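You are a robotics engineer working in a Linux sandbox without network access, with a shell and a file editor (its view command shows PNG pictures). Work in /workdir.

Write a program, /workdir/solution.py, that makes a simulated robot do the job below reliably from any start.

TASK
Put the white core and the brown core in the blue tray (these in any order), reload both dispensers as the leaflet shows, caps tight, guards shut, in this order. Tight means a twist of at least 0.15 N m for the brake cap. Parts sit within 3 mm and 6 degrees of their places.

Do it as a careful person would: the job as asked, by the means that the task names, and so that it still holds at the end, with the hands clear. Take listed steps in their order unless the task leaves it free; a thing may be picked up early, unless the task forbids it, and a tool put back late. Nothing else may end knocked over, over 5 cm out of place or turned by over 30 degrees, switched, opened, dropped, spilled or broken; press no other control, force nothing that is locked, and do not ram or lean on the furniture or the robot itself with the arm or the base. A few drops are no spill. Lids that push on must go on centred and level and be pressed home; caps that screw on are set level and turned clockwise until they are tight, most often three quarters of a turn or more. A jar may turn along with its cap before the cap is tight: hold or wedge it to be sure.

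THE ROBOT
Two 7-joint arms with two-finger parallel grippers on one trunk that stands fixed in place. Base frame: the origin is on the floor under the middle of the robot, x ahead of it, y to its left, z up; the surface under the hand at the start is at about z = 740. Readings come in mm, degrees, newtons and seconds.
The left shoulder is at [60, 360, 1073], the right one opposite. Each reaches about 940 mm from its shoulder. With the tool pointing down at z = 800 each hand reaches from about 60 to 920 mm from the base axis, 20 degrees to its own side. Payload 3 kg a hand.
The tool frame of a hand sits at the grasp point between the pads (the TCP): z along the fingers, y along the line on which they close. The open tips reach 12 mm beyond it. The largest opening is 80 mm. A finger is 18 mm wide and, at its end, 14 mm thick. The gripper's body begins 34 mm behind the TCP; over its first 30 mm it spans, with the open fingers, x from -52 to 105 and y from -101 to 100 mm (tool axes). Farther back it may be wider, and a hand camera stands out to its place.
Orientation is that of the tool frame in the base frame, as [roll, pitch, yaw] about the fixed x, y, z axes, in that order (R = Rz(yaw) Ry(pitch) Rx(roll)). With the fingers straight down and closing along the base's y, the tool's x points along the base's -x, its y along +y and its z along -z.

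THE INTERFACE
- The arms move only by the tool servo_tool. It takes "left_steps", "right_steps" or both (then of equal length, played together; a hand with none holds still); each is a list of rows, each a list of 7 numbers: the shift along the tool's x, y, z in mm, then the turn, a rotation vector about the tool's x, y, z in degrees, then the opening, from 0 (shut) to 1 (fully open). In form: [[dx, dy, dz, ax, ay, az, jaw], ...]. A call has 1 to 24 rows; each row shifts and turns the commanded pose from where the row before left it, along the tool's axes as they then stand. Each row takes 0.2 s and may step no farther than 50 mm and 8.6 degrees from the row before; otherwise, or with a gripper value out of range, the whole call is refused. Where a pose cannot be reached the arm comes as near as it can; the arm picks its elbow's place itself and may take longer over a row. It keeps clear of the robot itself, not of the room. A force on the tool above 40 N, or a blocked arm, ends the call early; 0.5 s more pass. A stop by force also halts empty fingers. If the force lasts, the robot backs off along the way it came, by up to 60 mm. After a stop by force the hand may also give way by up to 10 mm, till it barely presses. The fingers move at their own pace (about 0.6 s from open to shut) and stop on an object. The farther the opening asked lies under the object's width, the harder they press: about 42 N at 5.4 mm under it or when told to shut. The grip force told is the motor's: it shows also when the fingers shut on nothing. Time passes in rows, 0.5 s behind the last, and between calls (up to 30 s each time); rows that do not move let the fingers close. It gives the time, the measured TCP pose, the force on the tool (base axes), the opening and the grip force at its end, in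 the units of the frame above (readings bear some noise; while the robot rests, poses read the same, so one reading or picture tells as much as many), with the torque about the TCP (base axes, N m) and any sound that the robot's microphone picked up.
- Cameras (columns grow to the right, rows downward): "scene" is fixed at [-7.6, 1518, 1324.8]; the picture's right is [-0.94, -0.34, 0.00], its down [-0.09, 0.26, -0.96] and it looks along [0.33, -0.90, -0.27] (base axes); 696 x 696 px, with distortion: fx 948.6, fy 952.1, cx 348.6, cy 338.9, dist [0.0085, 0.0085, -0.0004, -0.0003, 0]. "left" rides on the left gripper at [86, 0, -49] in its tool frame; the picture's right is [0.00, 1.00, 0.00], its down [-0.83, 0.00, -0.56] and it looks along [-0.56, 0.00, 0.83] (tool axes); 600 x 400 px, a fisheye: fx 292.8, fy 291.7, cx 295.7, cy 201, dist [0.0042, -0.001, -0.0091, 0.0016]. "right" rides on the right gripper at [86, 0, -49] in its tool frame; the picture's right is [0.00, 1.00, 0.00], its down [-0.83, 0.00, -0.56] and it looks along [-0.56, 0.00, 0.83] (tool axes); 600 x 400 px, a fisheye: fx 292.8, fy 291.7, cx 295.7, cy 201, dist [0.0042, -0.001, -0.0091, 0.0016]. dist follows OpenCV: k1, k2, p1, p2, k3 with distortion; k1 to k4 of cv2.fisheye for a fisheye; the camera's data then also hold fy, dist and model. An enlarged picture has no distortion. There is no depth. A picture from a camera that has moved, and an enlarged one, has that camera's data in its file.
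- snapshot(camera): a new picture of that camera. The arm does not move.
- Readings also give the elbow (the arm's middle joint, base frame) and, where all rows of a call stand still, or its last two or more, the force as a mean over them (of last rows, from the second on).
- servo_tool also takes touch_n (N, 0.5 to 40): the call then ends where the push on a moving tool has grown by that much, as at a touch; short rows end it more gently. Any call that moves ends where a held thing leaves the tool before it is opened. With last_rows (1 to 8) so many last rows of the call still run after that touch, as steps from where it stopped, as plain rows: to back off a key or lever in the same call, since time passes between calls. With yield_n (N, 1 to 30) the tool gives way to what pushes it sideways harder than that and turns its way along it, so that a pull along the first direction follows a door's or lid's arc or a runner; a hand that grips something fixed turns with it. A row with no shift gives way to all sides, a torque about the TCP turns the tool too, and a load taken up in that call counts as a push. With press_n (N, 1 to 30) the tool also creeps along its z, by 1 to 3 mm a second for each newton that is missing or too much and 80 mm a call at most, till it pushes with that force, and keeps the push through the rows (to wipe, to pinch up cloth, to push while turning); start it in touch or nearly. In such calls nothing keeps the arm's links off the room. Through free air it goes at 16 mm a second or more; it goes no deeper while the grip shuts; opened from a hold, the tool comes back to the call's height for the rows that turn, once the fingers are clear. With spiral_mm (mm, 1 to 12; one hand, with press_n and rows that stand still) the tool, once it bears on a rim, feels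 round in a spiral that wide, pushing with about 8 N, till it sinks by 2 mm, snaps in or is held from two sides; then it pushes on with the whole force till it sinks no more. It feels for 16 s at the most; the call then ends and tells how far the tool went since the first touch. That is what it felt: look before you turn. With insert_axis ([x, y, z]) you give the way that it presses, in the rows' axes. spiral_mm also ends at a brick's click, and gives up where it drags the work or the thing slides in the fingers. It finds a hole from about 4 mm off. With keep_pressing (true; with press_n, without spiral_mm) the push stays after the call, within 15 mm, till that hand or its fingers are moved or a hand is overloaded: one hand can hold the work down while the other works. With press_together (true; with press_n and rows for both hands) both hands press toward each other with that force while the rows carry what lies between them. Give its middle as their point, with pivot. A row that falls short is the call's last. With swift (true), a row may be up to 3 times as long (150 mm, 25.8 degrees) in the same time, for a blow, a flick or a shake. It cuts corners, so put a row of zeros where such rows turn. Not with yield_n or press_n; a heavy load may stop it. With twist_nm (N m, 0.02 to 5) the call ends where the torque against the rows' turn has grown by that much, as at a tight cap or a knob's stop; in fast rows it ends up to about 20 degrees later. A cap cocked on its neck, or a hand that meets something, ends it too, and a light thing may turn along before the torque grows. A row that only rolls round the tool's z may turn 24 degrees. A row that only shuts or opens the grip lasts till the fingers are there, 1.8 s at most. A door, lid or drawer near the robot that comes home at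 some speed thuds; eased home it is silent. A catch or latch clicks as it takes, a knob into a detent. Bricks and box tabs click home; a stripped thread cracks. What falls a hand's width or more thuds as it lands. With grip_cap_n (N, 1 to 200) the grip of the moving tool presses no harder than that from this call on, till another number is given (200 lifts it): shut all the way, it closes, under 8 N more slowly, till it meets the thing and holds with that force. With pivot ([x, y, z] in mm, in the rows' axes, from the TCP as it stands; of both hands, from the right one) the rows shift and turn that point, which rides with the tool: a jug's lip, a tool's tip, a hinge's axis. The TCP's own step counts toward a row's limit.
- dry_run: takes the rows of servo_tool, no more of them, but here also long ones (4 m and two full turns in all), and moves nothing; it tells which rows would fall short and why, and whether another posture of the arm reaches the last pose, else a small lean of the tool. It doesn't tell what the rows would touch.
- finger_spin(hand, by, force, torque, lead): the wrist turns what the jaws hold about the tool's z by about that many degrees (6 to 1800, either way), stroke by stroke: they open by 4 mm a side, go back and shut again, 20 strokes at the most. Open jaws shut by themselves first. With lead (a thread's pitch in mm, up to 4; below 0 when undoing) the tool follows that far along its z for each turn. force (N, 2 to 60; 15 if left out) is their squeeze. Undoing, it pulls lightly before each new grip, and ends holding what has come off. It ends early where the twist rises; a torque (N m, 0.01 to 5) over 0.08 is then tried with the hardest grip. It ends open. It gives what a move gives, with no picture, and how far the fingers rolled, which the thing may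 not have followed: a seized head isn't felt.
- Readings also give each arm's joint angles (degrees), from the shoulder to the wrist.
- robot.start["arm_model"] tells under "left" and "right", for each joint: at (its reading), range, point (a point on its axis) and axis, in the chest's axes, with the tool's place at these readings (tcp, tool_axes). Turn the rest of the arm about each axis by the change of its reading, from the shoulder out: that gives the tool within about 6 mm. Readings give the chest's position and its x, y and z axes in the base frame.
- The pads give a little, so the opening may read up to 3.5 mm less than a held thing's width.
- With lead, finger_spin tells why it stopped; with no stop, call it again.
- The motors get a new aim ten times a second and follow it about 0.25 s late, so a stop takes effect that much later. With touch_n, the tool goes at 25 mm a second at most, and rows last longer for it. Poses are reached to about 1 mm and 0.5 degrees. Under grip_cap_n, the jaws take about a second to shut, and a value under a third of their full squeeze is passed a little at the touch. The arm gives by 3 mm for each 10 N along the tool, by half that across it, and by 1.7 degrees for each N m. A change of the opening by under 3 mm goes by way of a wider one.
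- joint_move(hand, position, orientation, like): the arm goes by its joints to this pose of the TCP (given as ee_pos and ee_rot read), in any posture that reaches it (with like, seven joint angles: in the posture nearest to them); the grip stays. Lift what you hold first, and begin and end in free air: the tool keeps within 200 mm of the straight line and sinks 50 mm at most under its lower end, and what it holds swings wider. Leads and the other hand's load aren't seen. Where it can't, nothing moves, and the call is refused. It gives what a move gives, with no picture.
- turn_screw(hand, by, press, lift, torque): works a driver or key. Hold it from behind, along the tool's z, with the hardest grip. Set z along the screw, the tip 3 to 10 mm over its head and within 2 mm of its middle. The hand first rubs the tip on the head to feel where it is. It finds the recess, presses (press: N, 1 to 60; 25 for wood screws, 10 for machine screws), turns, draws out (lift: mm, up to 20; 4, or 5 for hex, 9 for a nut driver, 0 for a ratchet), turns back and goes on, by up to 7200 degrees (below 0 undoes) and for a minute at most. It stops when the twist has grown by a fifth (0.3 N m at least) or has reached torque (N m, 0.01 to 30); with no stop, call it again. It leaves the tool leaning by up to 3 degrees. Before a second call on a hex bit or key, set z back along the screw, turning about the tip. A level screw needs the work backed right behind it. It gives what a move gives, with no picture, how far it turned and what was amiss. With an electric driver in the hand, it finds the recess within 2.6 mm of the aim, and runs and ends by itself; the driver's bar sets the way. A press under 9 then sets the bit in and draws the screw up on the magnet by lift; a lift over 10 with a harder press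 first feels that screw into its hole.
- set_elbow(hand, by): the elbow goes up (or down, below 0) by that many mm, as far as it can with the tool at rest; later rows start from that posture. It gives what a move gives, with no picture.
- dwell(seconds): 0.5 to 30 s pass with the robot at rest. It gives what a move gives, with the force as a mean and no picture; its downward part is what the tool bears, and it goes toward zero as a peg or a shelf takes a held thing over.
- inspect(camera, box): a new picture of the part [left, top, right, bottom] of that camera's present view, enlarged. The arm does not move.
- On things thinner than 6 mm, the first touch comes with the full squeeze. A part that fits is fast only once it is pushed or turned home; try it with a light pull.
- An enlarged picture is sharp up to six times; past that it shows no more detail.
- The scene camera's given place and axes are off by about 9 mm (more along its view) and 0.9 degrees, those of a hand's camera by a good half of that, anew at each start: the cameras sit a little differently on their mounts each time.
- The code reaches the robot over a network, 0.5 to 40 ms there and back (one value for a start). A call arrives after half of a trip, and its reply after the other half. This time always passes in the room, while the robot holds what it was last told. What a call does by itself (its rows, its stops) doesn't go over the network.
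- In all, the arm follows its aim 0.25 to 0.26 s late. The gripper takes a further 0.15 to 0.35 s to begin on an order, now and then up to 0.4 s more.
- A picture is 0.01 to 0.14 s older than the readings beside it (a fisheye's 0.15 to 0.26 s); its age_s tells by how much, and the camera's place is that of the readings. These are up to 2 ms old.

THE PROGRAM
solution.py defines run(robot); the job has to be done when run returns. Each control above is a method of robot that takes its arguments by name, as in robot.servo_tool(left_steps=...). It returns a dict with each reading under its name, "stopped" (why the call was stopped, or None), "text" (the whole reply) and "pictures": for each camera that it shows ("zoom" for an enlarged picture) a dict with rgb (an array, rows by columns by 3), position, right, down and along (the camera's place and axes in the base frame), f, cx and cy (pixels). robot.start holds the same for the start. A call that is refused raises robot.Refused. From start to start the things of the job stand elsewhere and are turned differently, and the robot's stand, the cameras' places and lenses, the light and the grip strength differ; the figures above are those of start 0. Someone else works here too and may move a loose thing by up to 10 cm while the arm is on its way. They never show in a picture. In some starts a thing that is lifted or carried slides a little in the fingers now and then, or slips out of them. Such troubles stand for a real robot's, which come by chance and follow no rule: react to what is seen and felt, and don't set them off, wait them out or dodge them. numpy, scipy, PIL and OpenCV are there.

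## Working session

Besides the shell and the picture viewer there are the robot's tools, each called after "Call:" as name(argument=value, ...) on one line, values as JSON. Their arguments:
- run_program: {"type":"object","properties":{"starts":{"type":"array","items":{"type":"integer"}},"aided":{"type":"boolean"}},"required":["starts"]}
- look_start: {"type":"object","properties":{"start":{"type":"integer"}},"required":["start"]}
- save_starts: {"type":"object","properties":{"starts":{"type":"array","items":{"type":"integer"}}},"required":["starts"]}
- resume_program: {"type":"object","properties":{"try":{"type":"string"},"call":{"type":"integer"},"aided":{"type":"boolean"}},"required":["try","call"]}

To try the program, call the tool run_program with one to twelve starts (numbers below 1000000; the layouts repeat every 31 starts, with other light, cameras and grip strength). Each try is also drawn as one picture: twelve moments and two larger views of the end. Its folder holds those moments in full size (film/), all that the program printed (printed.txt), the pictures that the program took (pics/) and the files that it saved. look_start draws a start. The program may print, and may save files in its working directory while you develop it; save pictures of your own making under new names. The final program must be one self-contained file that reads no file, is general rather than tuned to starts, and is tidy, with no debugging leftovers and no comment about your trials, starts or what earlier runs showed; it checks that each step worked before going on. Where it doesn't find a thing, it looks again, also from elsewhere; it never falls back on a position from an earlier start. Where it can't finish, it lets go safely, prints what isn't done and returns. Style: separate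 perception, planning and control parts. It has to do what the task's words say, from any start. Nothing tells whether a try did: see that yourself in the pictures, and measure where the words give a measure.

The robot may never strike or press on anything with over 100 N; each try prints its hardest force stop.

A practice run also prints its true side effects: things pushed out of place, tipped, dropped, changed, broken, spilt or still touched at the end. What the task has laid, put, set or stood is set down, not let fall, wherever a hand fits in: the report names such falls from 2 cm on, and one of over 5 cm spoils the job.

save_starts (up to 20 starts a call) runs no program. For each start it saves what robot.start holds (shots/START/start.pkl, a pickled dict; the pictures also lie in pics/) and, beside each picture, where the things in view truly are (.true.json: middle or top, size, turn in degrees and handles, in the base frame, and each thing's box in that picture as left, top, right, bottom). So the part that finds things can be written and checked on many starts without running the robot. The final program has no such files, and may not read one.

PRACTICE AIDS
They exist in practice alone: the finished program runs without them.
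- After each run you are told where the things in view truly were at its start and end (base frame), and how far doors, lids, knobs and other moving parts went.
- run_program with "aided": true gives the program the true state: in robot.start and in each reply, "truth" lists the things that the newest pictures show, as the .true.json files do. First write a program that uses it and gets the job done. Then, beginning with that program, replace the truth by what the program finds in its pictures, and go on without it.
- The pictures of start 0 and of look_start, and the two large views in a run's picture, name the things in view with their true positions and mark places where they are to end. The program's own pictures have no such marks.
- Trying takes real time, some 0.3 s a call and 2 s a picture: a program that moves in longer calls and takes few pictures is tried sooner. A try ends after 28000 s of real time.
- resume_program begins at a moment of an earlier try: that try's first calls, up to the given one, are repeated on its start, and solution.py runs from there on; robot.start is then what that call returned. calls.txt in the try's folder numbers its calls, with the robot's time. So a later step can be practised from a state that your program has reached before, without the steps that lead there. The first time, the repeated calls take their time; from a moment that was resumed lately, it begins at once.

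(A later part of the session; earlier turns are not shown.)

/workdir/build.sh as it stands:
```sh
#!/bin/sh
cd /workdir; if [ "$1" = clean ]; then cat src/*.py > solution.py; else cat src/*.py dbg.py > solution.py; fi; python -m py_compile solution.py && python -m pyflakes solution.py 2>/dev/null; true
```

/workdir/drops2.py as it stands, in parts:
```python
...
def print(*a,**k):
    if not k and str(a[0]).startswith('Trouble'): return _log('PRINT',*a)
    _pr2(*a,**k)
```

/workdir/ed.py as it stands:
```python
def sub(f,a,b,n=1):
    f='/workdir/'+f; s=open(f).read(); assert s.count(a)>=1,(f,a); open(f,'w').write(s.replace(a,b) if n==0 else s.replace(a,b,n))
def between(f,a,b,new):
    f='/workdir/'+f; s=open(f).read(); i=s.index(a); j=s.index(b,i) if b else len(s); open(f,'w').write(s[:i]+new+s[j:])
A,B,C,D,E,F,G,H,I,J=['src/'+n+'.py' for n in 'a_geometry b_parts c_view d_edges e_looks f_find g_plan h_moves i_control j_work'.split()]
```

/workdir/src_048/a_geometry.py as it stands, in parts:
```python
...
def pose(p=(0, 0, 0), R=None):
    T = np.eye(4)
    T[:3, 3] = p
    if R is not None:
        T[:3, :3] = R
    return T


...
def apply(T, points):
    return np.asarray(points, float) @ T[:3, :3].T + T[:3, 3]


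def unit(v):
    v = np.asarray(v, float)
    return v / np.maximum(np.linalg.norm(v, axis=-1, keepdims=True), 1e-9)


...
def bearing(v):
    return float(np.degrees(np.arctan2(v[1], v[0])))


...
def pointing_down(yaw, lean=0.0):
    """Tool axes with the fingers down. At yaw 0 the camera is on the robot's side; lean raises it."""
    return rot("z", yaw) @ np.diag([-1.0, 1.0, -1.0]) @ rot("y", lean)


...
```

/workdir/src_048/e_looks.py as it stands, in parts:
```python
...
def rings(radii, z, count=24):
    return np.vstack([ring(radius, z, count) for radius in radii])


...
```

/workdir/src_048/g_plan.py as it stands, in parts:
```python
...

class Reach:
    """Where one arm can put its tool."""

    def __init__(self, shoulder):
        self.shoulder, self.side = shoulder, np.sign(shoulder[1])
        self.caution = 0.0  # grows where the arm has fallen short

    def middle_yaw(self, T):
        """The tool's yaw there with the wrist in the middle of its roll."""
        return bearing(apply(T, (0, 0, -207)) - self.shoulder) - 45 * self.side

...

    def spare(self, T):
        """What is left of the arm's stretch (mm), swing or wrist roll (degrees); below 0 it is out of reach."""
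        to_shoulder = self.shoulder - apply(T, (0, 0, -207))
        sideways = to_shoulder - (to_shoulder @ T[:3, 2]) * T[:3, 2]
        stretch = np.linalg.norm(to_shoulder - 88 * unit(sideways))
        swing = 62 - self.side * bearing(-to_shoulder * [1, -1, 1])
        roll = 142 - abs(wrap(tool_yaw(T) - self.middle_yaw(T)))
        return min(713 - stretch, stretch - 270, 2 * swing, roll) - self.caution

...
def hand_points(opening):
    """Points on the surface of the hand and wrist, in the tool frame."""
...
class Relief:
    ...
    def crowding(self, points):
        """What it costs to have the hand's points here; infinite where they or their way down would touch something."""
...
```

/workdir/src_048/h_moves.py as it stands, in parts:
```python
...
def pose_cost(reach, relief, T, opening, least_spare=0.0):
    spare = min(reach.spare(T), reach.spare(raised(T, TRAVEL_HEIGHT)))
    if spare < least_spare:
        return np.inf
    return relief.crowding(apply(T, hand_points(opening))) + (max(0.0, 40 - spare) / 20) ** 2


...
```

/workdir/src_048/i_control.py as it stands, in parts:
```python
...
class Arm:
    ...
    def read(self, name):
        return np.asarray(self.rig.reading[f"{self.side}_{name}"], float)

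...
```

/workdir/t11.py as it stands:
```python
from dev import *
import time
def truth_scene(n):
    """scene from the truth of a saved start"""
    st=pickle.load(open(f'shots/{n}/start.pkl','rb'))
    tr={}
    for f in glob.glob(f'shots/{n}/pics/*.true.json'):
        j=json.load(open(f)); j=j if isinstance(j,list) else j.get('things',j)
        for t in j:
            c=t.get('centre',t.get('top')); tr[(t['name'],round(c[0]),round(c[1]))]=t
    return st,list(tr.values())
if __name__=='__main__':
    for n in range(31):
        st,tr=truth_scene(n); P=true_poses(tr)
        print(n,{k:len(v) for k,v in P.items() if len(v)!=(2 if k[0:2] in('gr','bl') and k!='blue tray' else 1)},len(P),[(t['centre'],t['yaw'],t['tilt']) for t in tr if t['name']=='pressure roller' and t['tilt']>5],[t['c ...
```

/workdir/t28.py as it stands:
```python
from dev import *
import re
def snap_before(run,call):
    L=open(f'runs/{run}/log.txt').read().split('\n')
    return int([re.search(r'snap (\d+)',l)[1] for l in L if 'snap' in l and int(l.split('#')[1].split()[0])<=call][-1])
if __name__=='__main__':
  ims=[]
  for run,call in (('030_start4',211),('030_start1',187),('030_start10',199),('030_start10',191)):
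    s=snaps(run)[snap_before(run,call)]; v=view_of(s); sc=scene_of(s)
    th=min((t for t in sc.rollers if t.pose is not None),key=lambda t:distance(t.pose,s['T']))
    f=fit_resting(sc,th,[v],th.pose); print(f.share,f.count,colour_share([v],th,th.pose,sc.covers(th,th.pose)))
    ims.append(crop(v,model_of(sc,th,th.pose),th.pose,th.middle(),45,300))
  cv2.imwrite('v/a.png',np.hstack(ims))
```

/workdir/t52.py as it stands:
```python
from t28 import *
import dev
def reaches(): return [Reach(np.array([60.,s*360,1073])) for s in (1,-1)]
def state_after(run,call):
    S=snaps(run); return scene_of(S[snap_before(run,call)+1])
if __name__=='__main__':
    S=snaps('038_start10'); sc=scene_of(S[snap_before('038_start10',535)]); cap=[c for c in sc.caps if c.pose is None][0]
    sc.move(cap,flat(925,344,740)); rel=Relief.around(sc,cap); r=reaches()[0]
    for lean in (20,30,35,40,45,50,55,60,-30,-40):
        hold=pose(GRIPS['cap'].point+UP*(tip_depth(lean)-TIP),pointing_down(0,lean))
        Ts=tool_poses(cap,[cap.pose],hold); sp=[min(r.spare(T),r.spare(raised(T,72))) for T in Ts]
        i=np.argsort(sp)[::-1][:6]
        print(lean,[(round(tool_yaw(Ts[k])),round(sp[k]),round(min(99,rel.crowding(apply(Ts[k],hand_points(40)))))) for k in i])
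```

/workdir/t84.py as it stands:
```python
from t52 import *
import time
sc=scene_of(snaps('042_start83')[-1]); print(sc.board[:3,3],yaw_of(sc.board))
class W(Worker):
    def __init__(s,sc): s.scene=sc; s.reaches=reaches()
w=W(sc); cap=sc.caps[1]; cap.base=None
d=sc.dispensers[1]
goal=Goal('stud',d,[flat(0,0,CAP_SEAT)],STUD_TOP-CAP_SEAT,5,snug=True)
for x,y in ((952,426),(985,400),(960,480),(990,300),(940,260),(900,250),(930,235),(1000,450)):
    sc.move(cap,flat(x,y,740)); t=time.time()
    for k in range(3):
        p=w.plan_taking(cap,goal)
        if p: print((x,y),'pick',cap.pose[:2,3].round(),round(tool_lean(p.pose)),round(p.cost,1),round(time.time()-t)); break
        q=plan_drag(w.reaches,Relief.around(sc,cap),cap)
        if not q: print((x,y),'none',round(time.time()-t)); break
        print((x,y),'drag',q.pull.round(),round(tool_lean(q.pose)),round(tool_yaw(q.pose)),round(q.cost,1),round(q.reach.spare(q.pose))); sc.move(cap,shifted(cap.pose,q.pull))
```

Call:
run_program(starts=[127,136,133,138], aided=true)

```text
start 127: the program crashed; ended at 179 s after 78 calls; force stops 0; side effects: none; picture: runs/049_start127/film.png
truly, at the start (base frame, mm): white core middle [597.0, 315.0, 770.0], turned 120.0 degrees; scrap tray top [862.0, -379.0, 744.0], turned -89.0 degrees; brown core middle [676.0, -357.0, 770.0], turned 88.0 degrees; orange hand dispenser middle [642.0, 323.0, 770.0], turned -80.0 degrees; pressure roller middle [576.0, -385.0, 758.0], turned 90.0 degrees; yellow refill roll middle [578.0, -43.0, 757.0], turned 39.0 degrees; teal hand dispenser middle [674.0, -402.0, 770.0], turned 178.0 degrees; pressure roller middle [798.0, -175.0, 770.0], turned -151.0 degrees; red refill roll middle [550.0, 154.0, 757.0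], turned -148.0 degrees; brake cap middle [856.0, 406.0, 751.0], turned -140.0 degrees; brake cap middle [848.0, 269.0, 751.0], turned -22.0 degrees; orange hand dispenser guard middle [707.0, 252.0, 770.0], turned to 70.0 degrees (shut 14.0, open 70.0); teal hand dispenser guard middle [590.0, -450.0, 770.0], turned to 70.0 degrees (shut 14.0, open 70.0); blue tray middle [862.0, -379.0, 755.0], turned -89.0 degrees; leaflet middle [992.0, -37.0, 873.0], turned -89.0 degrees
truly, at the end (base frame, mm): white core middle [597.0, 315.0, 770.0], turned 120.0 degrees; scrap tray top [862.0, -379.0, 744.0], turned -89.0 degrees; brown core middle [676.0, -357.0, 770.0], turned 88.0 degrees; orange hand dispenser middle [642.0, 323.0, 770.0], turned -80.0 degrees; pressure roller middle [576.0, -385.0, 758.0], turned 90.0 degrees; yellow refill roll middle [578.0, -43.0, 757.0], turned 39.0 degrees; teal hand dispenser middle [674.0, -402.0, 770.0], turned 178.0 degrees; pressure roller middle [798.0, -175.0, 770.0], turned -151.0 degrees; red refill roll middle [550.0, 154.0, 757.0], turned -148.0 degrees; brake cap middle [893.0, 406.0, 751.0], turned -141.0 degrees; brake cap middle [848.0, 269.0, 751.0], turned -22.0 degrees; orange hand dispenser guard middle [707.0, 252.0, 770.0], turned to 70.0 degrees (shut 14.0, open 70.0); teal hand dispenser guard middle [590.0, -450.0, 770.0], turned to 70.0 degrees (shut 14.0, open 70.0)
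truly, parts that move: orange hand dispenser guard turns from 14 (shut) to 70 (open) degrees: 70 at the start, 70 to 70 on the way, 70 at the end; teal hand dispenser guard turns from 14 (shut) to 70 (open) degrees: 70 at the start, 70 to 70 on the way, 70 at the end; light switch rocker turns from -7 (shut) to 7 (open) degrees: 7 at the start, 7 to 7 on the way, 7 at the end
cap [857. 407. 750.] push 106 cost 2.7224999999999997
Traceback (most recent call last):
  File "solution.py", line 2210, in run
    sc.move(cap,shifted(cap.pose,length*away)); cap.pose=None; w.park(arm); w.search(cap); print('cap now',cap.middle().round())
                                                               ~~~~~~^^^^^
  File "solution.py", line 1713, in park
    self.go(arm, aside)
    ~~~~~~~^^^^^^^^^^^^
  File "solution.py", line 1708, in go
    arm.move(*route, step=45.0 if arm.load is None else 28.0)
    ~~~~~~~~^^^^^^^^^^^^^^^^^^^^^^^^^^^^^^^^^^^^^^^^^^^^^^^^^
  File "solution.py", line 1606, in move
    self.play(self.path(corners, step))
    ~~~~~~~~~^^^^^^^^^^^^^^^^^^^^^^^^^^
  File "solution.py", line 1585, in play
    stopped = self.rig.call("servo_tool", **{f"{self.side}_steps": rows}, **options)
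  File "solution.py", line 1527, in call
    raise Trouble(f"the robot refused ({refusal})") from None
<run_path>.Trouble: the robot refused (row 1 steps farther than a row can; nothing moved)

start 136: the program ran to its end; ended at 250 s after 125 calls; force stops 0; side effects: none; picture: runs/049_start136/film.png
truly, at the start (base frame, mm): white core middle [538.0, 416.0, 770.0], turned 120.0 degrees; scrap tray top [812.0, -282.0, 744.0], turned -78.0 degrees; brown core middle [578.0, -253.0, 770.0], turned 154.0 degrees; orange hand dispenser middle [583.0, 424.0, 770.0], turned -80.0 degrees; pressure roller middle [734.0, 53.0, 770.0], turned -33.0 degrees; yellow refill roll middle [568.0, 31.0, 757.0], turned -94.0 degrees; teal hand dispenser middle [618.0, -273.0, 770.0], turned -116.0 degrees; pressure roller middle [787.0, -47.0, 770.0], turned -102.0 degrees; red refill roll middle [541.0, 240.0, 757.0], turned 60.0 degrees; brake cap middle [893.0, 494.0, 751.0], turned 166.0 degrees; brake cap middle [779.0, 409.0, 751.0], turned 92.0 degrees; orange hand dispenser guard middle [647.0, 352.0, 770.0], turned to 70.0 degrees (shut 14.0, open 70.0); teal hand dispenser guard middle [628.0, -369.0, 770.0], turned to 70.0 degrees (shut 14.0, open 70.0)
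truly, at the end (base frame, mm): white core middle [550.0, 419.0, 770.0], turned 106.0 degrees; scrap tray top [812.0, -282.0, 744.0], turned -78.0 degrees; brown core middle [578.0, -253.0, 770.0], turned 154.0 degrees; orange hand dispenser middle [595.0, 416.0, 770.0], turned -94.0 degrees; pressure roller middle [734.0, 53.0, 770.0], turned -33.0 degrees; yellow refill roll middle [568.0, 31.0, 757.0], turned -94.0 degrees; teal hand dispenser middle [618.0, -273.0, 770.0], turned -116.0 degrees; pressure roller middle [787.0, -47.0, 770.0], turned -102.0 degrees; red refill roll middle [541.0, 240.0, 757.0], turned 60.0 degrees; brake cap middle [510.0, 129.0, 751.0], turned 159.0 degrees; brake cap middle [779.0, 409.0, 751.0], turned 92.0 degrees; teal hand dispenser guard middle [628.0, -369.0, 770.0], turned to 70.0 degrees (shut 14.0, open 70.0); orange hand dispenser guard middle [642.0, 330.0, 770.0], turned to 71.9 degrees (shut 14.0, open 70.0); end stop middle [685.0, -610.0, 773.0], turned -90.0 degrees; steel roller middle [560.0, -750.0, 763.0], turned 0.0 degrees; steel roller middle [610.0, -750.0, 763.0], turned 0.0 degrees
truly, parts that move: orange hand dispenser guard turns from 14 (shut) to 70 (open) degrees: 70 at the start, 70 to 71.9 on the way, 71.9 at the end; teal hand dispenser guard turns from 14 (shut) to 70 (open) degrees: 70 at the start, 70 to 70 on the way, 70 at the end; light switch rocker turns from -7 (shut) to 7 (open) degrees: 7 at the start, 7 to 7 on the way, 7 at the end; door lever turns from 0 (shut) to 40 (open) degrees: -0 at the start, -0 to -0 on the way, -0 at the end
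cap [893. 494. 750.] push 61 cost 2.7224999999999997
cap now [953. 503. 750.]
plan False
cap [880. 491. 750.] False
plan True
cap [510. 130. 750.] True

start 133: the program ran to its end; ended at 239 s after 110 calls; force stops 0; side effects: none; picture: runs/049_start133/film.png
truly, at the start (base frame, mm): white core middle [542.0, 331.0, 770.0], turned 53.0 degrees; scrap tray top [815.0, -399.0, 744.0], turned -98.0 degrees; brown core middle [571.0, -383.0, 770.0], turned -153.0 degrees; orange hand dispenser middle [566.0, 293.0, 770.0], turned -147.0 degrees; pressure roller middle [717.0, 44.0, 770.0], turned 37.0 degrees; yellow refill roll middle [564.0, -124.0, 757.0], turned 54.0 degrees; teal hand dispenser middle [611.0, -363.0, 770.0], turned -63.0 degrees; pressure roller middle [773.0, -36.0, 770.0], turned 20.0 degrees; red refill roll middle [524.0, 73.0, 757.0], turned 118.0 degrees; brake cap middle [897.0, 326.0, 751.0], turned 134.0 degrees; brake cap middle [748.0, 303.0, 751.0], turned 90.0 degrees; orange hand dispenser guard middle [526.0, 206.0, 770.0], turned to 70.0 degrees (shut 14.0, open 70.0); teal hand dispenser guard middle [694.0, -412.0, 770.0], turned to 70.0 degrees (shut 14.0, open 70.0); blue tray middle [815.0, -399.0, 755.0], turned -98.0 degrees
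truly, at the end (base frame, mm): white core middle [542.0, 331.0, 770.0], turned 53.0 degrees; scrap tray top [815.0, -399.0, 744.0], turned -98.0 degrees; brown core middle [571.0, -383.0, 770.0], turned -153.0 degrees; orange hand dispenser middle [566.0, 293.0, 770.0], turned -147.0 degrees; pressure roller middle [717.0, 44.0, 770.0], turned 37.0 degrees; yellow refill roll middle [564.0, -124.0, 757.0], turned 54.0 degrees; teal hand dispenser middle [611.0, -363.0, 770.0], turned -63.0 degrees; pressure roller middle [773.0, -36.0, 770.0], turned 20.0 degrees; red refill roll middle [524.0, 73.0, 757.0], turned 118.0 degrees; brake cap middle [662.0, 235.0, 751.0], turned -16.0 degrees; brake cap middle [748.0, 303.0, 751.0], turned 90.0 degrees; orange hand dispenser guard middle [526.0, 206.0, 770.0], turned to 70.0 degrees (shut 14.0, open 70.0); teal hand dispenser guard middle [694.0, -412.0, 770.0], turned to 70.0 degrees (shut 14.0, open 70.0)
truly, parts that move: orange hand dispenser guard turns from 14 (shut) to 70 (open) degrees: 70 at the start, 70 to 70 on the way, 70 at the end; teal hand dispenser guard turns from 14 (shut) to 70 (open) degrees: 70 at the start, 70 to 70 on the way, 70 at the end; light switch rocker turns from -7 (shut) to 7 (open) degrees: 7 at the start, 7 to 7 on the way, 7 at the end
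cap [898. 326. 750.] push 66 cost 2.7224999999999953
cap now [964. 323. 750.]
plan False
cap [887. 313. 750.] False
plan True
cap [663. 235. 750.] True

start 138: the program ran to its end; ended at 253 s after 115 calls; force stops 0; side effects: none; picture: runs/049_start138/film.png
truly, at the start (base frame, mm): white core middle [453.0, 280.0, 770.0], turned -173.0 degrees; scrap tray top [797.0, -420.0, 744.0], turned -96.0 degrees; brown core middle [531.0, -328.0, 770.0], turned -169.0 degrees; orange hand dispenser middle [463.0, 324.0, 770.0], turned -13.0 degrees; pressure roller middle [566.0, 4.0, 758.0], turned -120.0 degrees; yellow refill roll middle [490.0, -89.0, 757.0], turned -87.0 degrees; teal hand dispenser middle [575.0, -319.0, 770.0], turned -79.0 degrees; pressure roller middle [701.0, -106.0, 770.0], turned 114.0 degrees; red refill roll middle [490.0, 127.0, 757.0], turned 172.0 degrees; brake cap middle [870.0, 346.0, 751.0], turned 155.0 degrees; brake cap middle [731.0, 306.0, 751.0], turned 114.0 degrees; orange hand dispenser guard middle [554.0, 356.0, 770.0], turned to 70.0 degrees (shut 14.0, open 70.0); teal hand dispenser guard middle [641.0, -390.0, 770.0], turned to 70.0 degrees (shut 14.0, open 70.0)
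truly, at the end (base frame, mm): white core middle [453.0, 280.0, 770.0], turned -173.0 degrees; scrap tray top [797.0, -420.0, 744.0], turned -96.0 degrees; brown core middle [531.0, -328.0, 770.0], turned -169.0 degrees; orange hand dispenser middle [463.0, 324.0, 770.0], turned -13.0 degrees; pressure roller middle [566.0, 4.0, 758.0], turned -120.0 degrees; yellow refill roll middle [490.0, -89.0, 757.0], turned -87.0 degrees; teal hand dispenser middle [575.0, -319.0, 770.0], turned -79.0 degrees; pressure roller middle [701.0, -106.0, 770.0], turned 114.0 degrees; red refill roll middle [490.0, 127.0, 757.0], turned 172.0 degrees; brake cap middle [549.0, 226.0, 751.0], turned -1.0 degrees; brake cap middle [731.0, 306.0, 751.0], turned 114.0 degrees; orange hand dispenser guard middle [554.0, 356.0, 770.0], turned to 70.0 degrees (shut 14.0, open 70.0); teal hand dispenser guard middle [641.0, -390.0, 770.0], turned to 70.0 degrees (shut 14.0, open 70.0); end stop middle [635.0, -710.0, 773.0], turned -90.0 degrees
truly, parts that move: orange hand dispenser guard turns from 14 (shut) to 70 (open) degrees: 70 at the start, 70 to 70 on the way, 70 at the end; teal hand dispenser guard turns from 14 (shut) to 70 (open) degrees: 70 at the start, 70 to 70 on the way, 70 at the end; light switch rocker turns from -7 (shut) to 7 (open) degrees: 7 at the start, 7 to 7 on the way, 7 at the end; door lever turns from 0 (shut) to 40 (open) degrees: -0 at the start, -0 to -0 on the way, -0 at the end
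cap [870. 347. 751.] push 95 cost 2.7224999999999997
cap now [957. 344. 751.]
plan False
cap [883. 332. 751.] False
plan True
cap [549. 226. 751.] True
```

```bash
cd /workdir; cp solution_048.py solution.py; ls runs/049_start136/film runs/049_start127/film; tail -22 runs/049_start127/calls.txt; tail -52 runs/049_start136/calls.txt | awk '{printf "%s:%s:%s ", $1,$2,substr($4,1,4)}'; python - <<'E'
import cv2,glob,numpy as np
ims=[]
for r in ('049_start136','049_start127'):
    for f in sorted(glob.glob(f'runs/{r}/film/*.png'))[-6 if '136' in r else -3:]:
        im=cv2.resize(cv2.imread(f),(600,600)); cv2.putText(im,r[-3:]+' '+f.split('/')[-1],(4,20),0,0.6,(0,255,255),2); ims.append(im)
cv2.imwrite('v/g.png',np.vstack([np.hstack(ims[i:i+3]) for i in (0,3,6)]))
E
```

```text
runs/049_start127/film:
00_0s.png
01_18s.png
02_24s.png
03_39s.png
04_52s.png
05_62s.png
06_77s.png
07_114s.png
08_131s.png
09_160s.png
10_168s.png
11_179s.png

runs/049_start136/film:
00_0s.png
01_19s.png
02_38s.png
03_54s.png
04_67s.png
05_86s.png
06_127s.png
07_152s.png
08_172s.png
09_194s.png
10_231s.png
11_250s.png
56 123.0 s dwell
57 123.1 s snapshot
58 126.0 s servo_tool
59 127.0 s dwell
60 127.1 s snapshot
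61 131.1 s servo_tool
62 134.9 s servo_tool
63 136.0 s dwell
64 136.0 s snapshot
65 138.5 s servo_tool
66 139.5 s dwell
67 139.5 s snapshot
68 142.2 s servo_tool
69 143.2 s dwell
70 143.2 s snapshot
71 159.8 s servo_tool
72 166.3 s servo_tool
73 168.4 s servo_tool
74 172.1 s servo_tool
75 174.6 s servo_tool
76 176.5 s servo_tool
77 178.9 s servo_tool
74:161.0:serv 75:162.8:serv 76:163.8:dwel 77:163.8:snap 78:164.8:join 79:167.7:serv 80:168.7:dwel 81:168.7:snap 82:171.7:join 83:178.0:serv 84:182.8:serv 85:183.8:dwel 86:183.8:snap 87:184.8:serv 88:185.7:serv 89:186.6:serv 90:190.1:serv 91:194.2:serv 92:195.8:serv 93:196.7:join 94:199.2:serv 95:200.2:dwel 96:200.2:snap 97:201.8:join 98:207.8:serv 99:209.3:serv 100:210.3:dwel 101:210.3:snap 102:211.4:serv 103:212.3:serv 104:213.2:serv 105:216.5:serv 106:217.9:serv 107:219.6:serv 108:220.8:join 109:225.9:serv 110:226.9:dwel 111:226.9:snap 112:229.2:join 113:231.2:serv 114:234.5:serv 115:235.4:serv 116:236.6:serv 117:238.1:serv 118:239.6:serv 119:240.6:join 120:242.7:serv 121:243.7:dwel 122:243.7:snap 123:247.2:serv 124:249.0:join 125:249.7:join 
```

View /workdir/v/g.png

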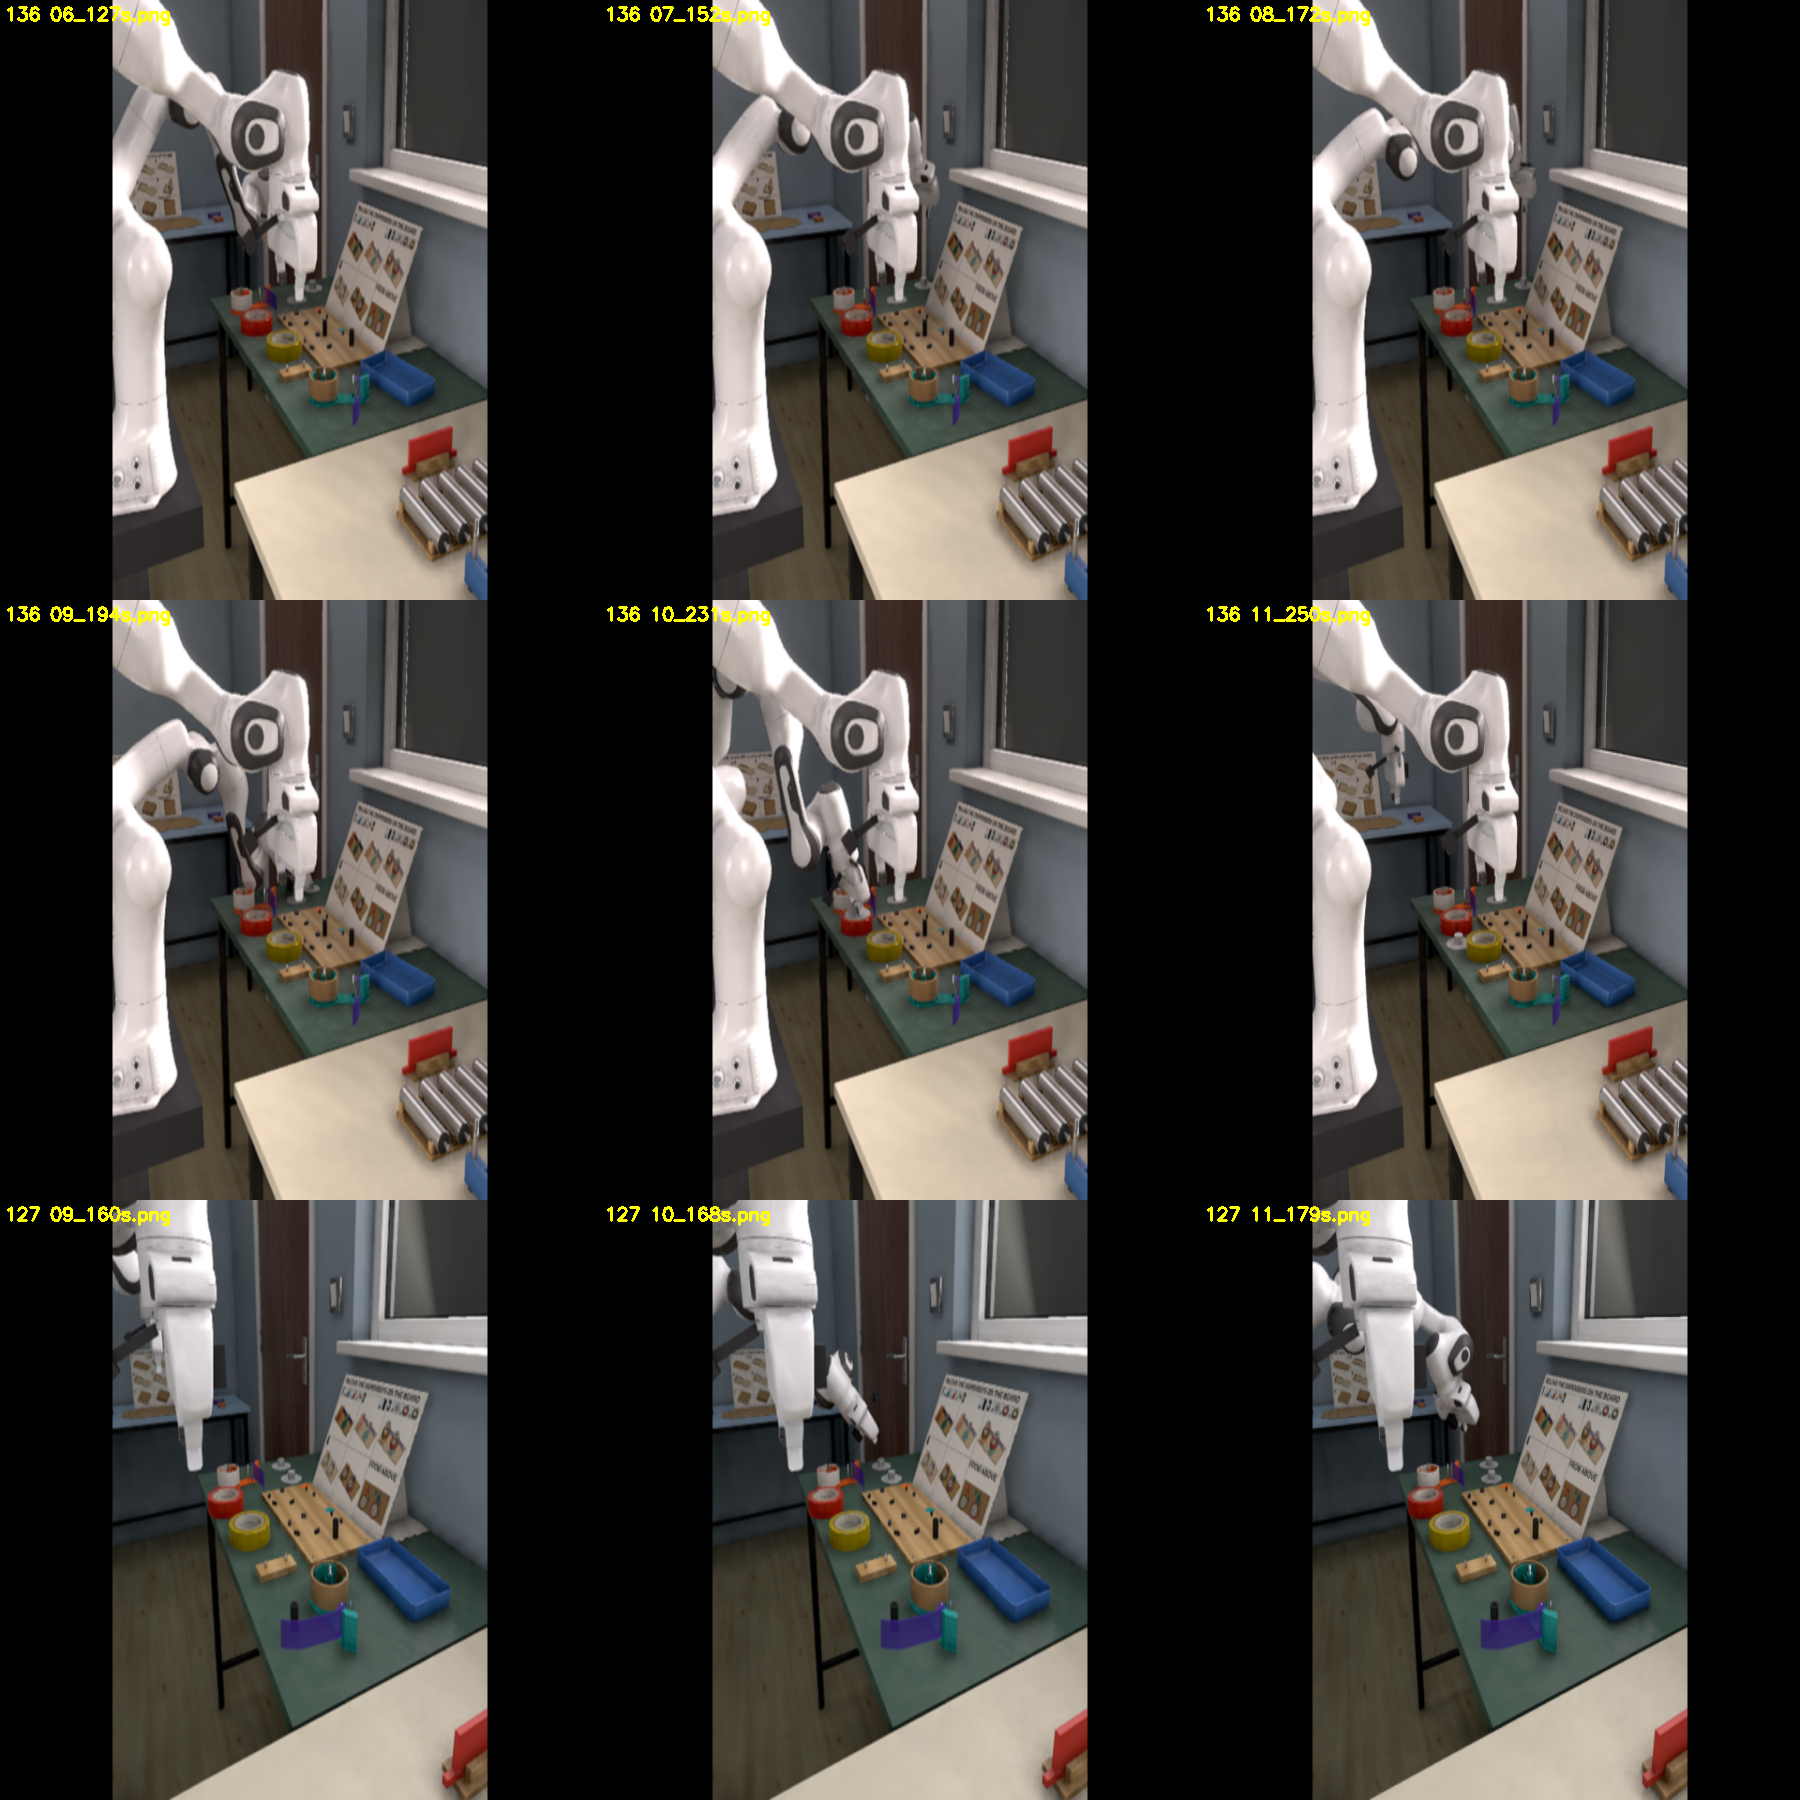

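```bash
cd /workdir; export OMP_NUM_THREADS=1 OPENBLAS_NUM_THREADS=1; python - <<'E'
from ed import *
sub(G,'''    def spare(self, T):
        """What is left of the arm's stretch (mm), swing or wrist roll (degrees); below 0 it is out of reach."""
        to_shoulder = self.shoulder - apply(T, (0, 0, -207))
        sideways = to_shoulder - (to_shoulder @ T[:3, 2]) * T[:3, 2]
        stretch = np.linalg.norm(to_shoulder - 88 * unit(sideways))
        swing = 62 - self.side * bearing(-to_shoulder * [1, -1, 1])
''','''    def wrist(self, T):
        """Where the forearm ends: behind the hand and beside its axis, toward the shoulder."""
        to_shoulder = self.shoulder - apply(T, BEHIND_HAND)
        return apply(T, BEHIND_HAND) + 88 * unit(to_shoulder - (to_shoulder @ T[:3, 2]) * T[:3, 2])

    def spare(self, T):
        """What is left of the arm's stretch (mm), swing or wrist roll (degrees); below 0 it is out of reach."""
        stretch = np.linalg.norm(self.shoulder - self.wrist(T))
        swing = 62 + self.side * bearing(apply(T, BEHIND_HAND) - self.shoulder)
''')
sub(G,"bearing(apply(T, (0, 0, -207)) - self.shoulder) - 45","bearing(apply(T, BEHIND_HAND) - self.shoulder) - 45")
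sub(G,'''

class Reach:''','''BEHIND_HAND = (0, 0, -207)  # the point on the tool's axis that is level with the wrist
UNDER_WRIST = rings((15, 40, 65, 85), -58)  # the housing about the forearm's end


class Reach:''')
sub(H,'''    return relief.crowding(apply(T, hand_points(opening))) + (max(0.0, 40 - spare) / 20) ** 2''','''    points = np.vstack([apply(T, hand_points(opening)), reach.wrist(T) + UNDER_WRIST])
    return relief.crowding(points) + (max(0.0, 40 - spare) / 20) ** 2''')
E
sed -n 1,16p src/g_*.py; cat > t85.py <<'E'
from t52 import *
ns={}
for f in sorted(glob.glob('src_048/*.py')): exec(open(f).read(),ns)
rng=np.random.default_rng(0); worst=0
for s in (1,-1):
    a=Reach(np.array([60.,s*360,1073])); b=ns['Reach'](a.shoulder)
    for _ in range(3000):
        T=pose(rng.uniform((250,-600,750),(1000,600,1100)),pointing_down(rng.uniform(-180,180),rng.uniform(-45,45)))
        worst=max(worst,abs(a.spare(T)-b.spare(T)))
print(worst)
E
python t85.py; python t84.py; cat sim.py | head -40; for r in runs/04[2-8]_*; do awk '/^Working/{s=$0} /slipped/{print s}' $r/printed.txt; done | sort | uniq -c; ls -d runs/04[2-8]_* | wc -l
```

```text
# ======================================================================== planning: reach and room

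MARGINS = {2: np.inf, 4: 1.0, 7: 0.3, 12: 0.1}  # with what it costs for a point of the hand to come within them
DETOUR_HEIGHT, HIGHEST = 170.0, 480.0  # of the tool over the table: from where a way round is sought, and at most
TRAVEL_HEIGHT = 72.0  # over the table: clears every loose thing, wherever it stands
SLIDE_ROOM = 14.0  # kept under a load besides the margins, since it may slide down in the fingers
BEHIND_HAND = (0, 0, -207)  # the point on the tool's axis that is level with the wrist
UNDER_WRIST = rings((15, 40, 65, 85), -58)  # the housing about the forearm's end


class Reach:
    """Where one arm can put its tool."""

    def __init__(self, shoulder):
2.2737367544323206e-13
[793.1  -85.1  752.31] 0.04016464596640684
(952, 426) drag [-78. -20.   0.] 45 -166 2.0 20
(952, 426) pick [874. 406.] -20 2.9 2
(985, 400) none 1
(960, 480) none 1
(990, 300) none 1
(940, 260) drag [-79.   9.   0.] 30 -186 3.1 7
(940, 260) pick [861. 269.] -10 1.8 1
(900, 250) pick [900. 250.] -25 6.0 0
(930, 235) pick [930. 235.] 40 14.6 0
(1000, 450) none 1
"""offline planning check on the true layouts: things are teleported"""
from dev import *
from t11 import truth_scene
import time,os
def board_of(n,st):
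    f=f'cache/board{n}.npy'
    if not os.path.exists(f):
        vs=[View(st['pictures'][h],pose(st[h+'_ee_pos'],rot('xyz',st[h+'_ee_rot'])),CAMERA_MOUNT,80) for h in('left','right')]
        np.save(f,find_board(vs))
    b=np.load(f); return flat(43+50*round((b[0,3]-43)/50),15+50*round((b[1,3]-15)/50),752.2)
class R:
    class Refused(Exception): pass
class Dry(Worker):
    log=[]
    def say(s,*a): s.log.append(' '.join(str(x) for x in a))
    def chk(s,arm,T,entry=None):
        rel=Relief.around(s.scene); pts=hand_points(25) if arm.load is None else np.vstack([hand_points(25),skin_points(arm.load.solids(arm.in_hand))])
        if entry is not None:
            L=plan_look(arm.reach,rel,apply(T@arm.in_hand,UP*entry),160,tool_yaw(T),tool_lean(T),pts)
            if L is None: s.say('NOLOOK')
            else:
                if abs(tool_lean(L)-tool_lean(T))>1: s.say(f'tip{tool_lean(L)-tool_lean(T):.0f}')
                try: s.rt(arm,rel,L,pts); arm.aim=L
                except Trouble: s.say('NOROUTE1')
        h=safe_height(rel,T,pts)
        H=raised(T,max(h-T[2,3],30))
        if rel.at_sill(apply(H,pts)): s.say('SILL')
        if h-T[2,3]>125: s.say(f'HIGH{h-T[2,3]:.0f}')
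        if arm.reach.spare(H)<-3: s.say('HOVERSHORT')
        try: s.rt(arm,rel,H,pts)
        except Trouble: s.say('NOROUTE')
        arm.aim=H
    def rt(s,arm,rel,T,pts):
        c=plan_route(arm.reach,rel,arm.aim,T,pts)
        P=[q for a,b in zip(c,c[1:]) for q in arm.reach.line(a,b,12,5)]+c
        if any(rel.at_sill(apply(q,pts)) for q in P): s.say('ROUTESILL')
        g=sum(rel.grazes(apply(q,pts)) for q in P)
        if g: s.say(f'graze{g}')
        sh=min(arm.reach.spare(q) for q in P)
        if sh<-8: s.say(f'ROUTESHORT{sh:.0f}')
      1 Working on: a cap onto the orange dispenser
      1 Working on: a cap onto the teal dispenser
      4 Working on: a roller onto the orange dispenser
      1 Working on: a roller onto the teal dispenser
      5 Working on: the orange dispenser into its nest
      7 Working on: the teal dispenser into its nest
51
```

```bash
cd /workdir; export OMP_NUM_THREADS=1 OPENBLAS_NUM_THREADS=1; sed -n 40,100p sim.py; (time python sim.py $(seq 0 15) > o1.txt 2>&1) 2>o3.txt & python sim.py $(seq 16 30) > o2.txt 2>&1; wait; cat o1.txt o2.txt | cut -c1-220 | head -60; cat o3.txt
```

```text
        if sh<-8: s.say(f'ROUTESHORT{sh:.0f}')
    def search(s,t): assert t.pose is not None
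    def pick(s,th,plan):
        if plan is None: raise Lost('no pick')
        arm=s.rig.arm_of(plan.reach); T=plan.pose; arm.opening=plan.opening; s.chk(arm,plan.way_in[0])
        arm.load=th; arm.in_hand=inv(T)@th.pose; th.held=True
        s.say(f'[{arm.side[0].upper()} {th.colour[0]}{th.kind[:3]} l{tilt_of(T@pose(R=rot("x",180))):.0f}'+(f' op{plan.opening}' if plan.opening!=plan.grip.opening else '')+(f' sp{plan.reach.spare(T):.0f}' if plan.reach.spare(T)<10 else '')); return arm
    def hand_over(s,g):
        th=g.load; s.say('lying'); t=s.rig.other(g)
        show,take=plan_handover(s.scene,g.reach,g.in_hand); assert g.reach.spare(show)>0 and t.reach.spare(take)>0
        P=show@g.in_hand
        if P[:3,2]@take[:3,2]>0: P=P@END_OVER_END
        g.load=None; t.load=th; t.in_hand=inv(take)@P; return t
    def set_down(s,arm,goal):
        th=arm.load
        plan=plan_placing(arm.reach,Relief.around(s.scene),th,goal,inv(arm.in_hand))
        if plan is None: return False
        s.chk(arm,plan.pose,goal.entry)
        th.held=False; s.scene.move(th,plan.pose@arm.in_hand); th.guard=th.guard and 72; th.base=goal.base; arm.load=None;
        s.say(f'{"" if goal.name!="a free place" else "via "+str(apply(inv(s.scene.board),th.pose[:3,3]).round()[:2].astype(int))}'+(f' FALL{plan.above}' if plan.above else '')+f' c{plan.cost:.0f}]'); return True
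    def empty_hands(s,*a): pass
    def tighten(s,cap):
        p=plan_twist(s.reaches,Relief.around(s.scene,cap),cap); s.say(f'tw{p.reach.side:+.0f} sp{p.reach.spare(p.pose):.0f}'); return True
    def look_at_guard(s,d): return d.guard<=10
    def push_guard(s,d):
        p=plan_guard_push(s.reaches,s.scene,d,4)
        if p: s.say(f'g{p.reach.side:+.0f} c{p.cost:.0f}'); d.guard=4; return
        p=plan_guard_push(s.reaches,s.scene,d,d.guard-25) or plan_guard_push(s.reaches,s.scene,d,d.guard-10)
        if not p: s.say('NOGUARD',d.guard); d.guard-=6; return
        s.say(f'part{p.reach.side:+.0f} c{p.cost:.0f}'); d.guard-=25
import dev
dev.print=lambda *a,**k: None if str(a[0]).startswith('Working') else __builtins__['print'](*a,**k) if isinstance(__builtins__,dict) else __builtins__.print(*a,**k)
for n in [int(a) for a in sys.argv[1:]]:
    t0=time.time(); st,tr=truth_scene(n); P=true_poses(tr); R.start=st; w=Dry(Rig(R)); w.log=[]; sc=w.scene=Scene(board_of(n,st)); used={}
    for th in sc.things:
        k=f'{th.colour} {th.kind}'; sc.move(th,P[k][used.get(k,0)]); used[k]=used.get(k,0)+1
    for th,t in zip(sc.rollers,[t for t in tr if t['name']=='pressure roller']):
        if t['tilt']>5: sc.move(th,pose(t['centre'],rot('z',t['yaw']+90)@rot('y',t['tilt']))@pose((0,0,-18)))
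    try:
        work_through(w,job_steps(sc))
    except (Trouble,Lost) as e: w.say('FAIL',e)
    print(n,sc.board[:2,3],' '.join(w.log).replace('  ',' '),round(time.time()-t0),flush=True)
Traceback (most recent call last):
  File "/workdir/sim.py", line 75, in <module>
    k=f'{th.colour} {th.kind}'; sc.move(th,P[k][used.get(k,0)]); used[k]=used.get(k,0)+1
                                           ~^^^
KeyError: 'cardboard core'
Traceback (most recent call last):
  File "/workdir/sim.py", line 75, in <module>
    k=f'{th.colour} {th.kind}'; sc.move(th,P[k][used.get(k,0)]); used[k]=used.get(k,0)+1
                                           ~^^^
KeyError: 'cardboard core'

real	0m0.445s
user	0m0.401s
sys	0m0.040s
```

```bash
cd /workdir; export OMP_NUM_THREADS=1 OPENBLAS_NUM_THREADS=1; sed -i "s/P=true_poses(tr); R.start/P=true_poses(tr); P['cardboard core']=P['white core']+P['brown core']; R.start/" sim.py; python sim.py $(seq 0 15) > o1.txt 2>&1 & python sim.py $(seq 16 30) > o2.txt 2>&1; wait; cat o1.txt o2.txt | cut -c1-330 | head -4; echo; cat o1.txt o2.txt | grep -o "^[0-9]* \|FAIL.*\|NO[A-Z0-9]*\|SILL\|graze[0-9]*\|[A-Z]*SHORT[-0-9]*\|via \|part\|FALL[0-9]*\| l[34][0-9]" | tr '\n' ' '
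```

```text
0 [ 643. -135.] [R ccor l0 c0] [R ccor l0 c1] [R tdis l0 c0] [R brol l0 lying via [-101 233] c0] [L odis l0 c0] [R brol l0 c2] [L brol l0 c2] [R rrol l10 c4] [R yrol l10 c4] [L gcap l0 c0] tw-1 sp82 [L gcap l10 c0] tw+1 sp69 g-1 c0 g-1 c1 11
1 [693.  15.] [R ccor l10 c0] [R ccor l30 sp1 c1] [L brol l0 via [-15 -85] c0] [R tdis l0 c0] [L odis l0 c1] [L brol l10 c2] [L brol l10 c1] [L rrol l10 c4] [L yrol l10 c4] [L gcap l20 c0] tw+1 sp67 [L gcap l0 c0] tw+1 sp96 g-1 c2 g+1 c1 12
2 [743. -85.] [R ccor l0 c0] [L ccor l10 via [-185 151] c0] [R ccor l0 c1] [R brol l0 via [-105 -57] c0] [R tdis l0 c0] [L odis l0 c0] [R brol l25 FALL4 c10] [L brol l20 c2] [R rrol l10 tip-5 c4] [L yrol l10 tip-5 c4] [L gcap l10 c1] tw-1 sp63 [L gcap l10 c0] tw+1 sp70 g-1 c4 g+1 c10 23
3 [743. -85.] [R ccor l10 c0] [R ccor l20 sp7 c1] [R brol l0 via [-105 -49] c0] [R tdis l0 c0] [L odis l0 c0] [R brol l25 FALL4 c10] [R brol l0 via [-201 -57] c0] [L brol l10 c3] [R rrol l10 tip-5 c4] [L yrol l10 tip-5 c4] [L gcap l10 c1] tw-1 sp63 [L gcap l10 c0] tw+1 sp70 g-1 c4 g+1 c10 19

0  via  1   l30 via  2  via  via  FALL4 3  via  FALL4 via  4  via  5  via  via  6  via  via  via  7  via  via  8   l30 via  9  via  via  10  via  via  11  via  via  via  12  via  via  via  13  via  14  via  15   l30 via  via  16  via  via  17  via  via  via   l30 18  via  via  19  20  via  via   l30 21  via  FALL16  l30  l30 part 22  via  23  via   l30 24   l40 via  25  via  via  via   l35 26  via  27  via  via  28  via  29  via  via  via  30  via  graze9  l40 graze4 
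```

```bash
cd /workdir; export OMP_NUM_THREADS=1 OPENBLAS_NUM_THREADS=1; grep -h "^\(21\|24\|25\|30\) " o2.txt | sed 's/ [0-9]*$//' > new.txt; mv src src_new; cp -r src_048 src; python sim.py 21 24 > o3.txt & python sim.py 25 30 > o4.txt; wait; rm -r src; mv src_new src; cat o3.txt o4.txt | sed 's/ [0-9]*$//' > old.txt; diff old.txt new.txt && echo same; cat new.txt; ./build.sh clean; awk 'length>120' solution.py; diff solution.py solution_048.py | wc -l
```

```text
same
21 [793. -85.] [R ccor l10 c1] [R ccor l20 c3] [R tdis l10 c0] [L brol l10 via [-99 87] c0] [L odis l0 c1] [R brol l25 FALL16 c20] [L brol l30 c7] [R rrol l10 c4] [L yrol l0 c5] [L gcap l30 c1] tw-1 sp17 [L gcap l0 c1] tw+1 sp23 g-1 c10 part-1 c27 g-1 c14
24 [643. -35.] [R ccor l10 c0] [R ccor l40 sp1 c1] [R brol l0 via [-13 -91] c0] [R tdis l0 c0] [L odis l0 c0] [R brol l0 c2] [L brol l0 c2] [L rrol l10 c4] [L yrol l10 c4] [L gcap l0 c0] tw+1 sp56 [L gcap l0 c0] tw+1 sp85 g-1 c0 g+1 c1
25 [693.  15.] [R ccor l10 c1] [L ccor l10 via [-167 307] c0] [R ccor l10 c2] [R tdis l0 c0] [L brol l10 via [-15 -85] c0] [L brol l0 via [-95 83] c0] [L odis l0 c1] [L brol l10 c2] [L brol l0 c2] [L rrol l10 c4] [L yrol l10 c4] [L gcap l0 c0] tw+1 sp67 [L gcap l35 sp6 c0] tw+1 sp97 g-1 c2 g+1 c1
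30 [643. -85.] [R ccor l10 tip-5 c0] [R ccor l20 sp1 c1] [R brol l22 lying via [-13 103] c0] [R tdis l0 c0] [L odis l0 c0] [R brol l0 c2] [R brol l20 c6] [R rrol l10 c4] [L yrol l10 c4] [L gcap l0 c0] tw+1 sp49 graze9 [L gcap l40 op80 sp7 graze4 c0] tw+1 sp77 g-1 c0 g+1 c1
26
```

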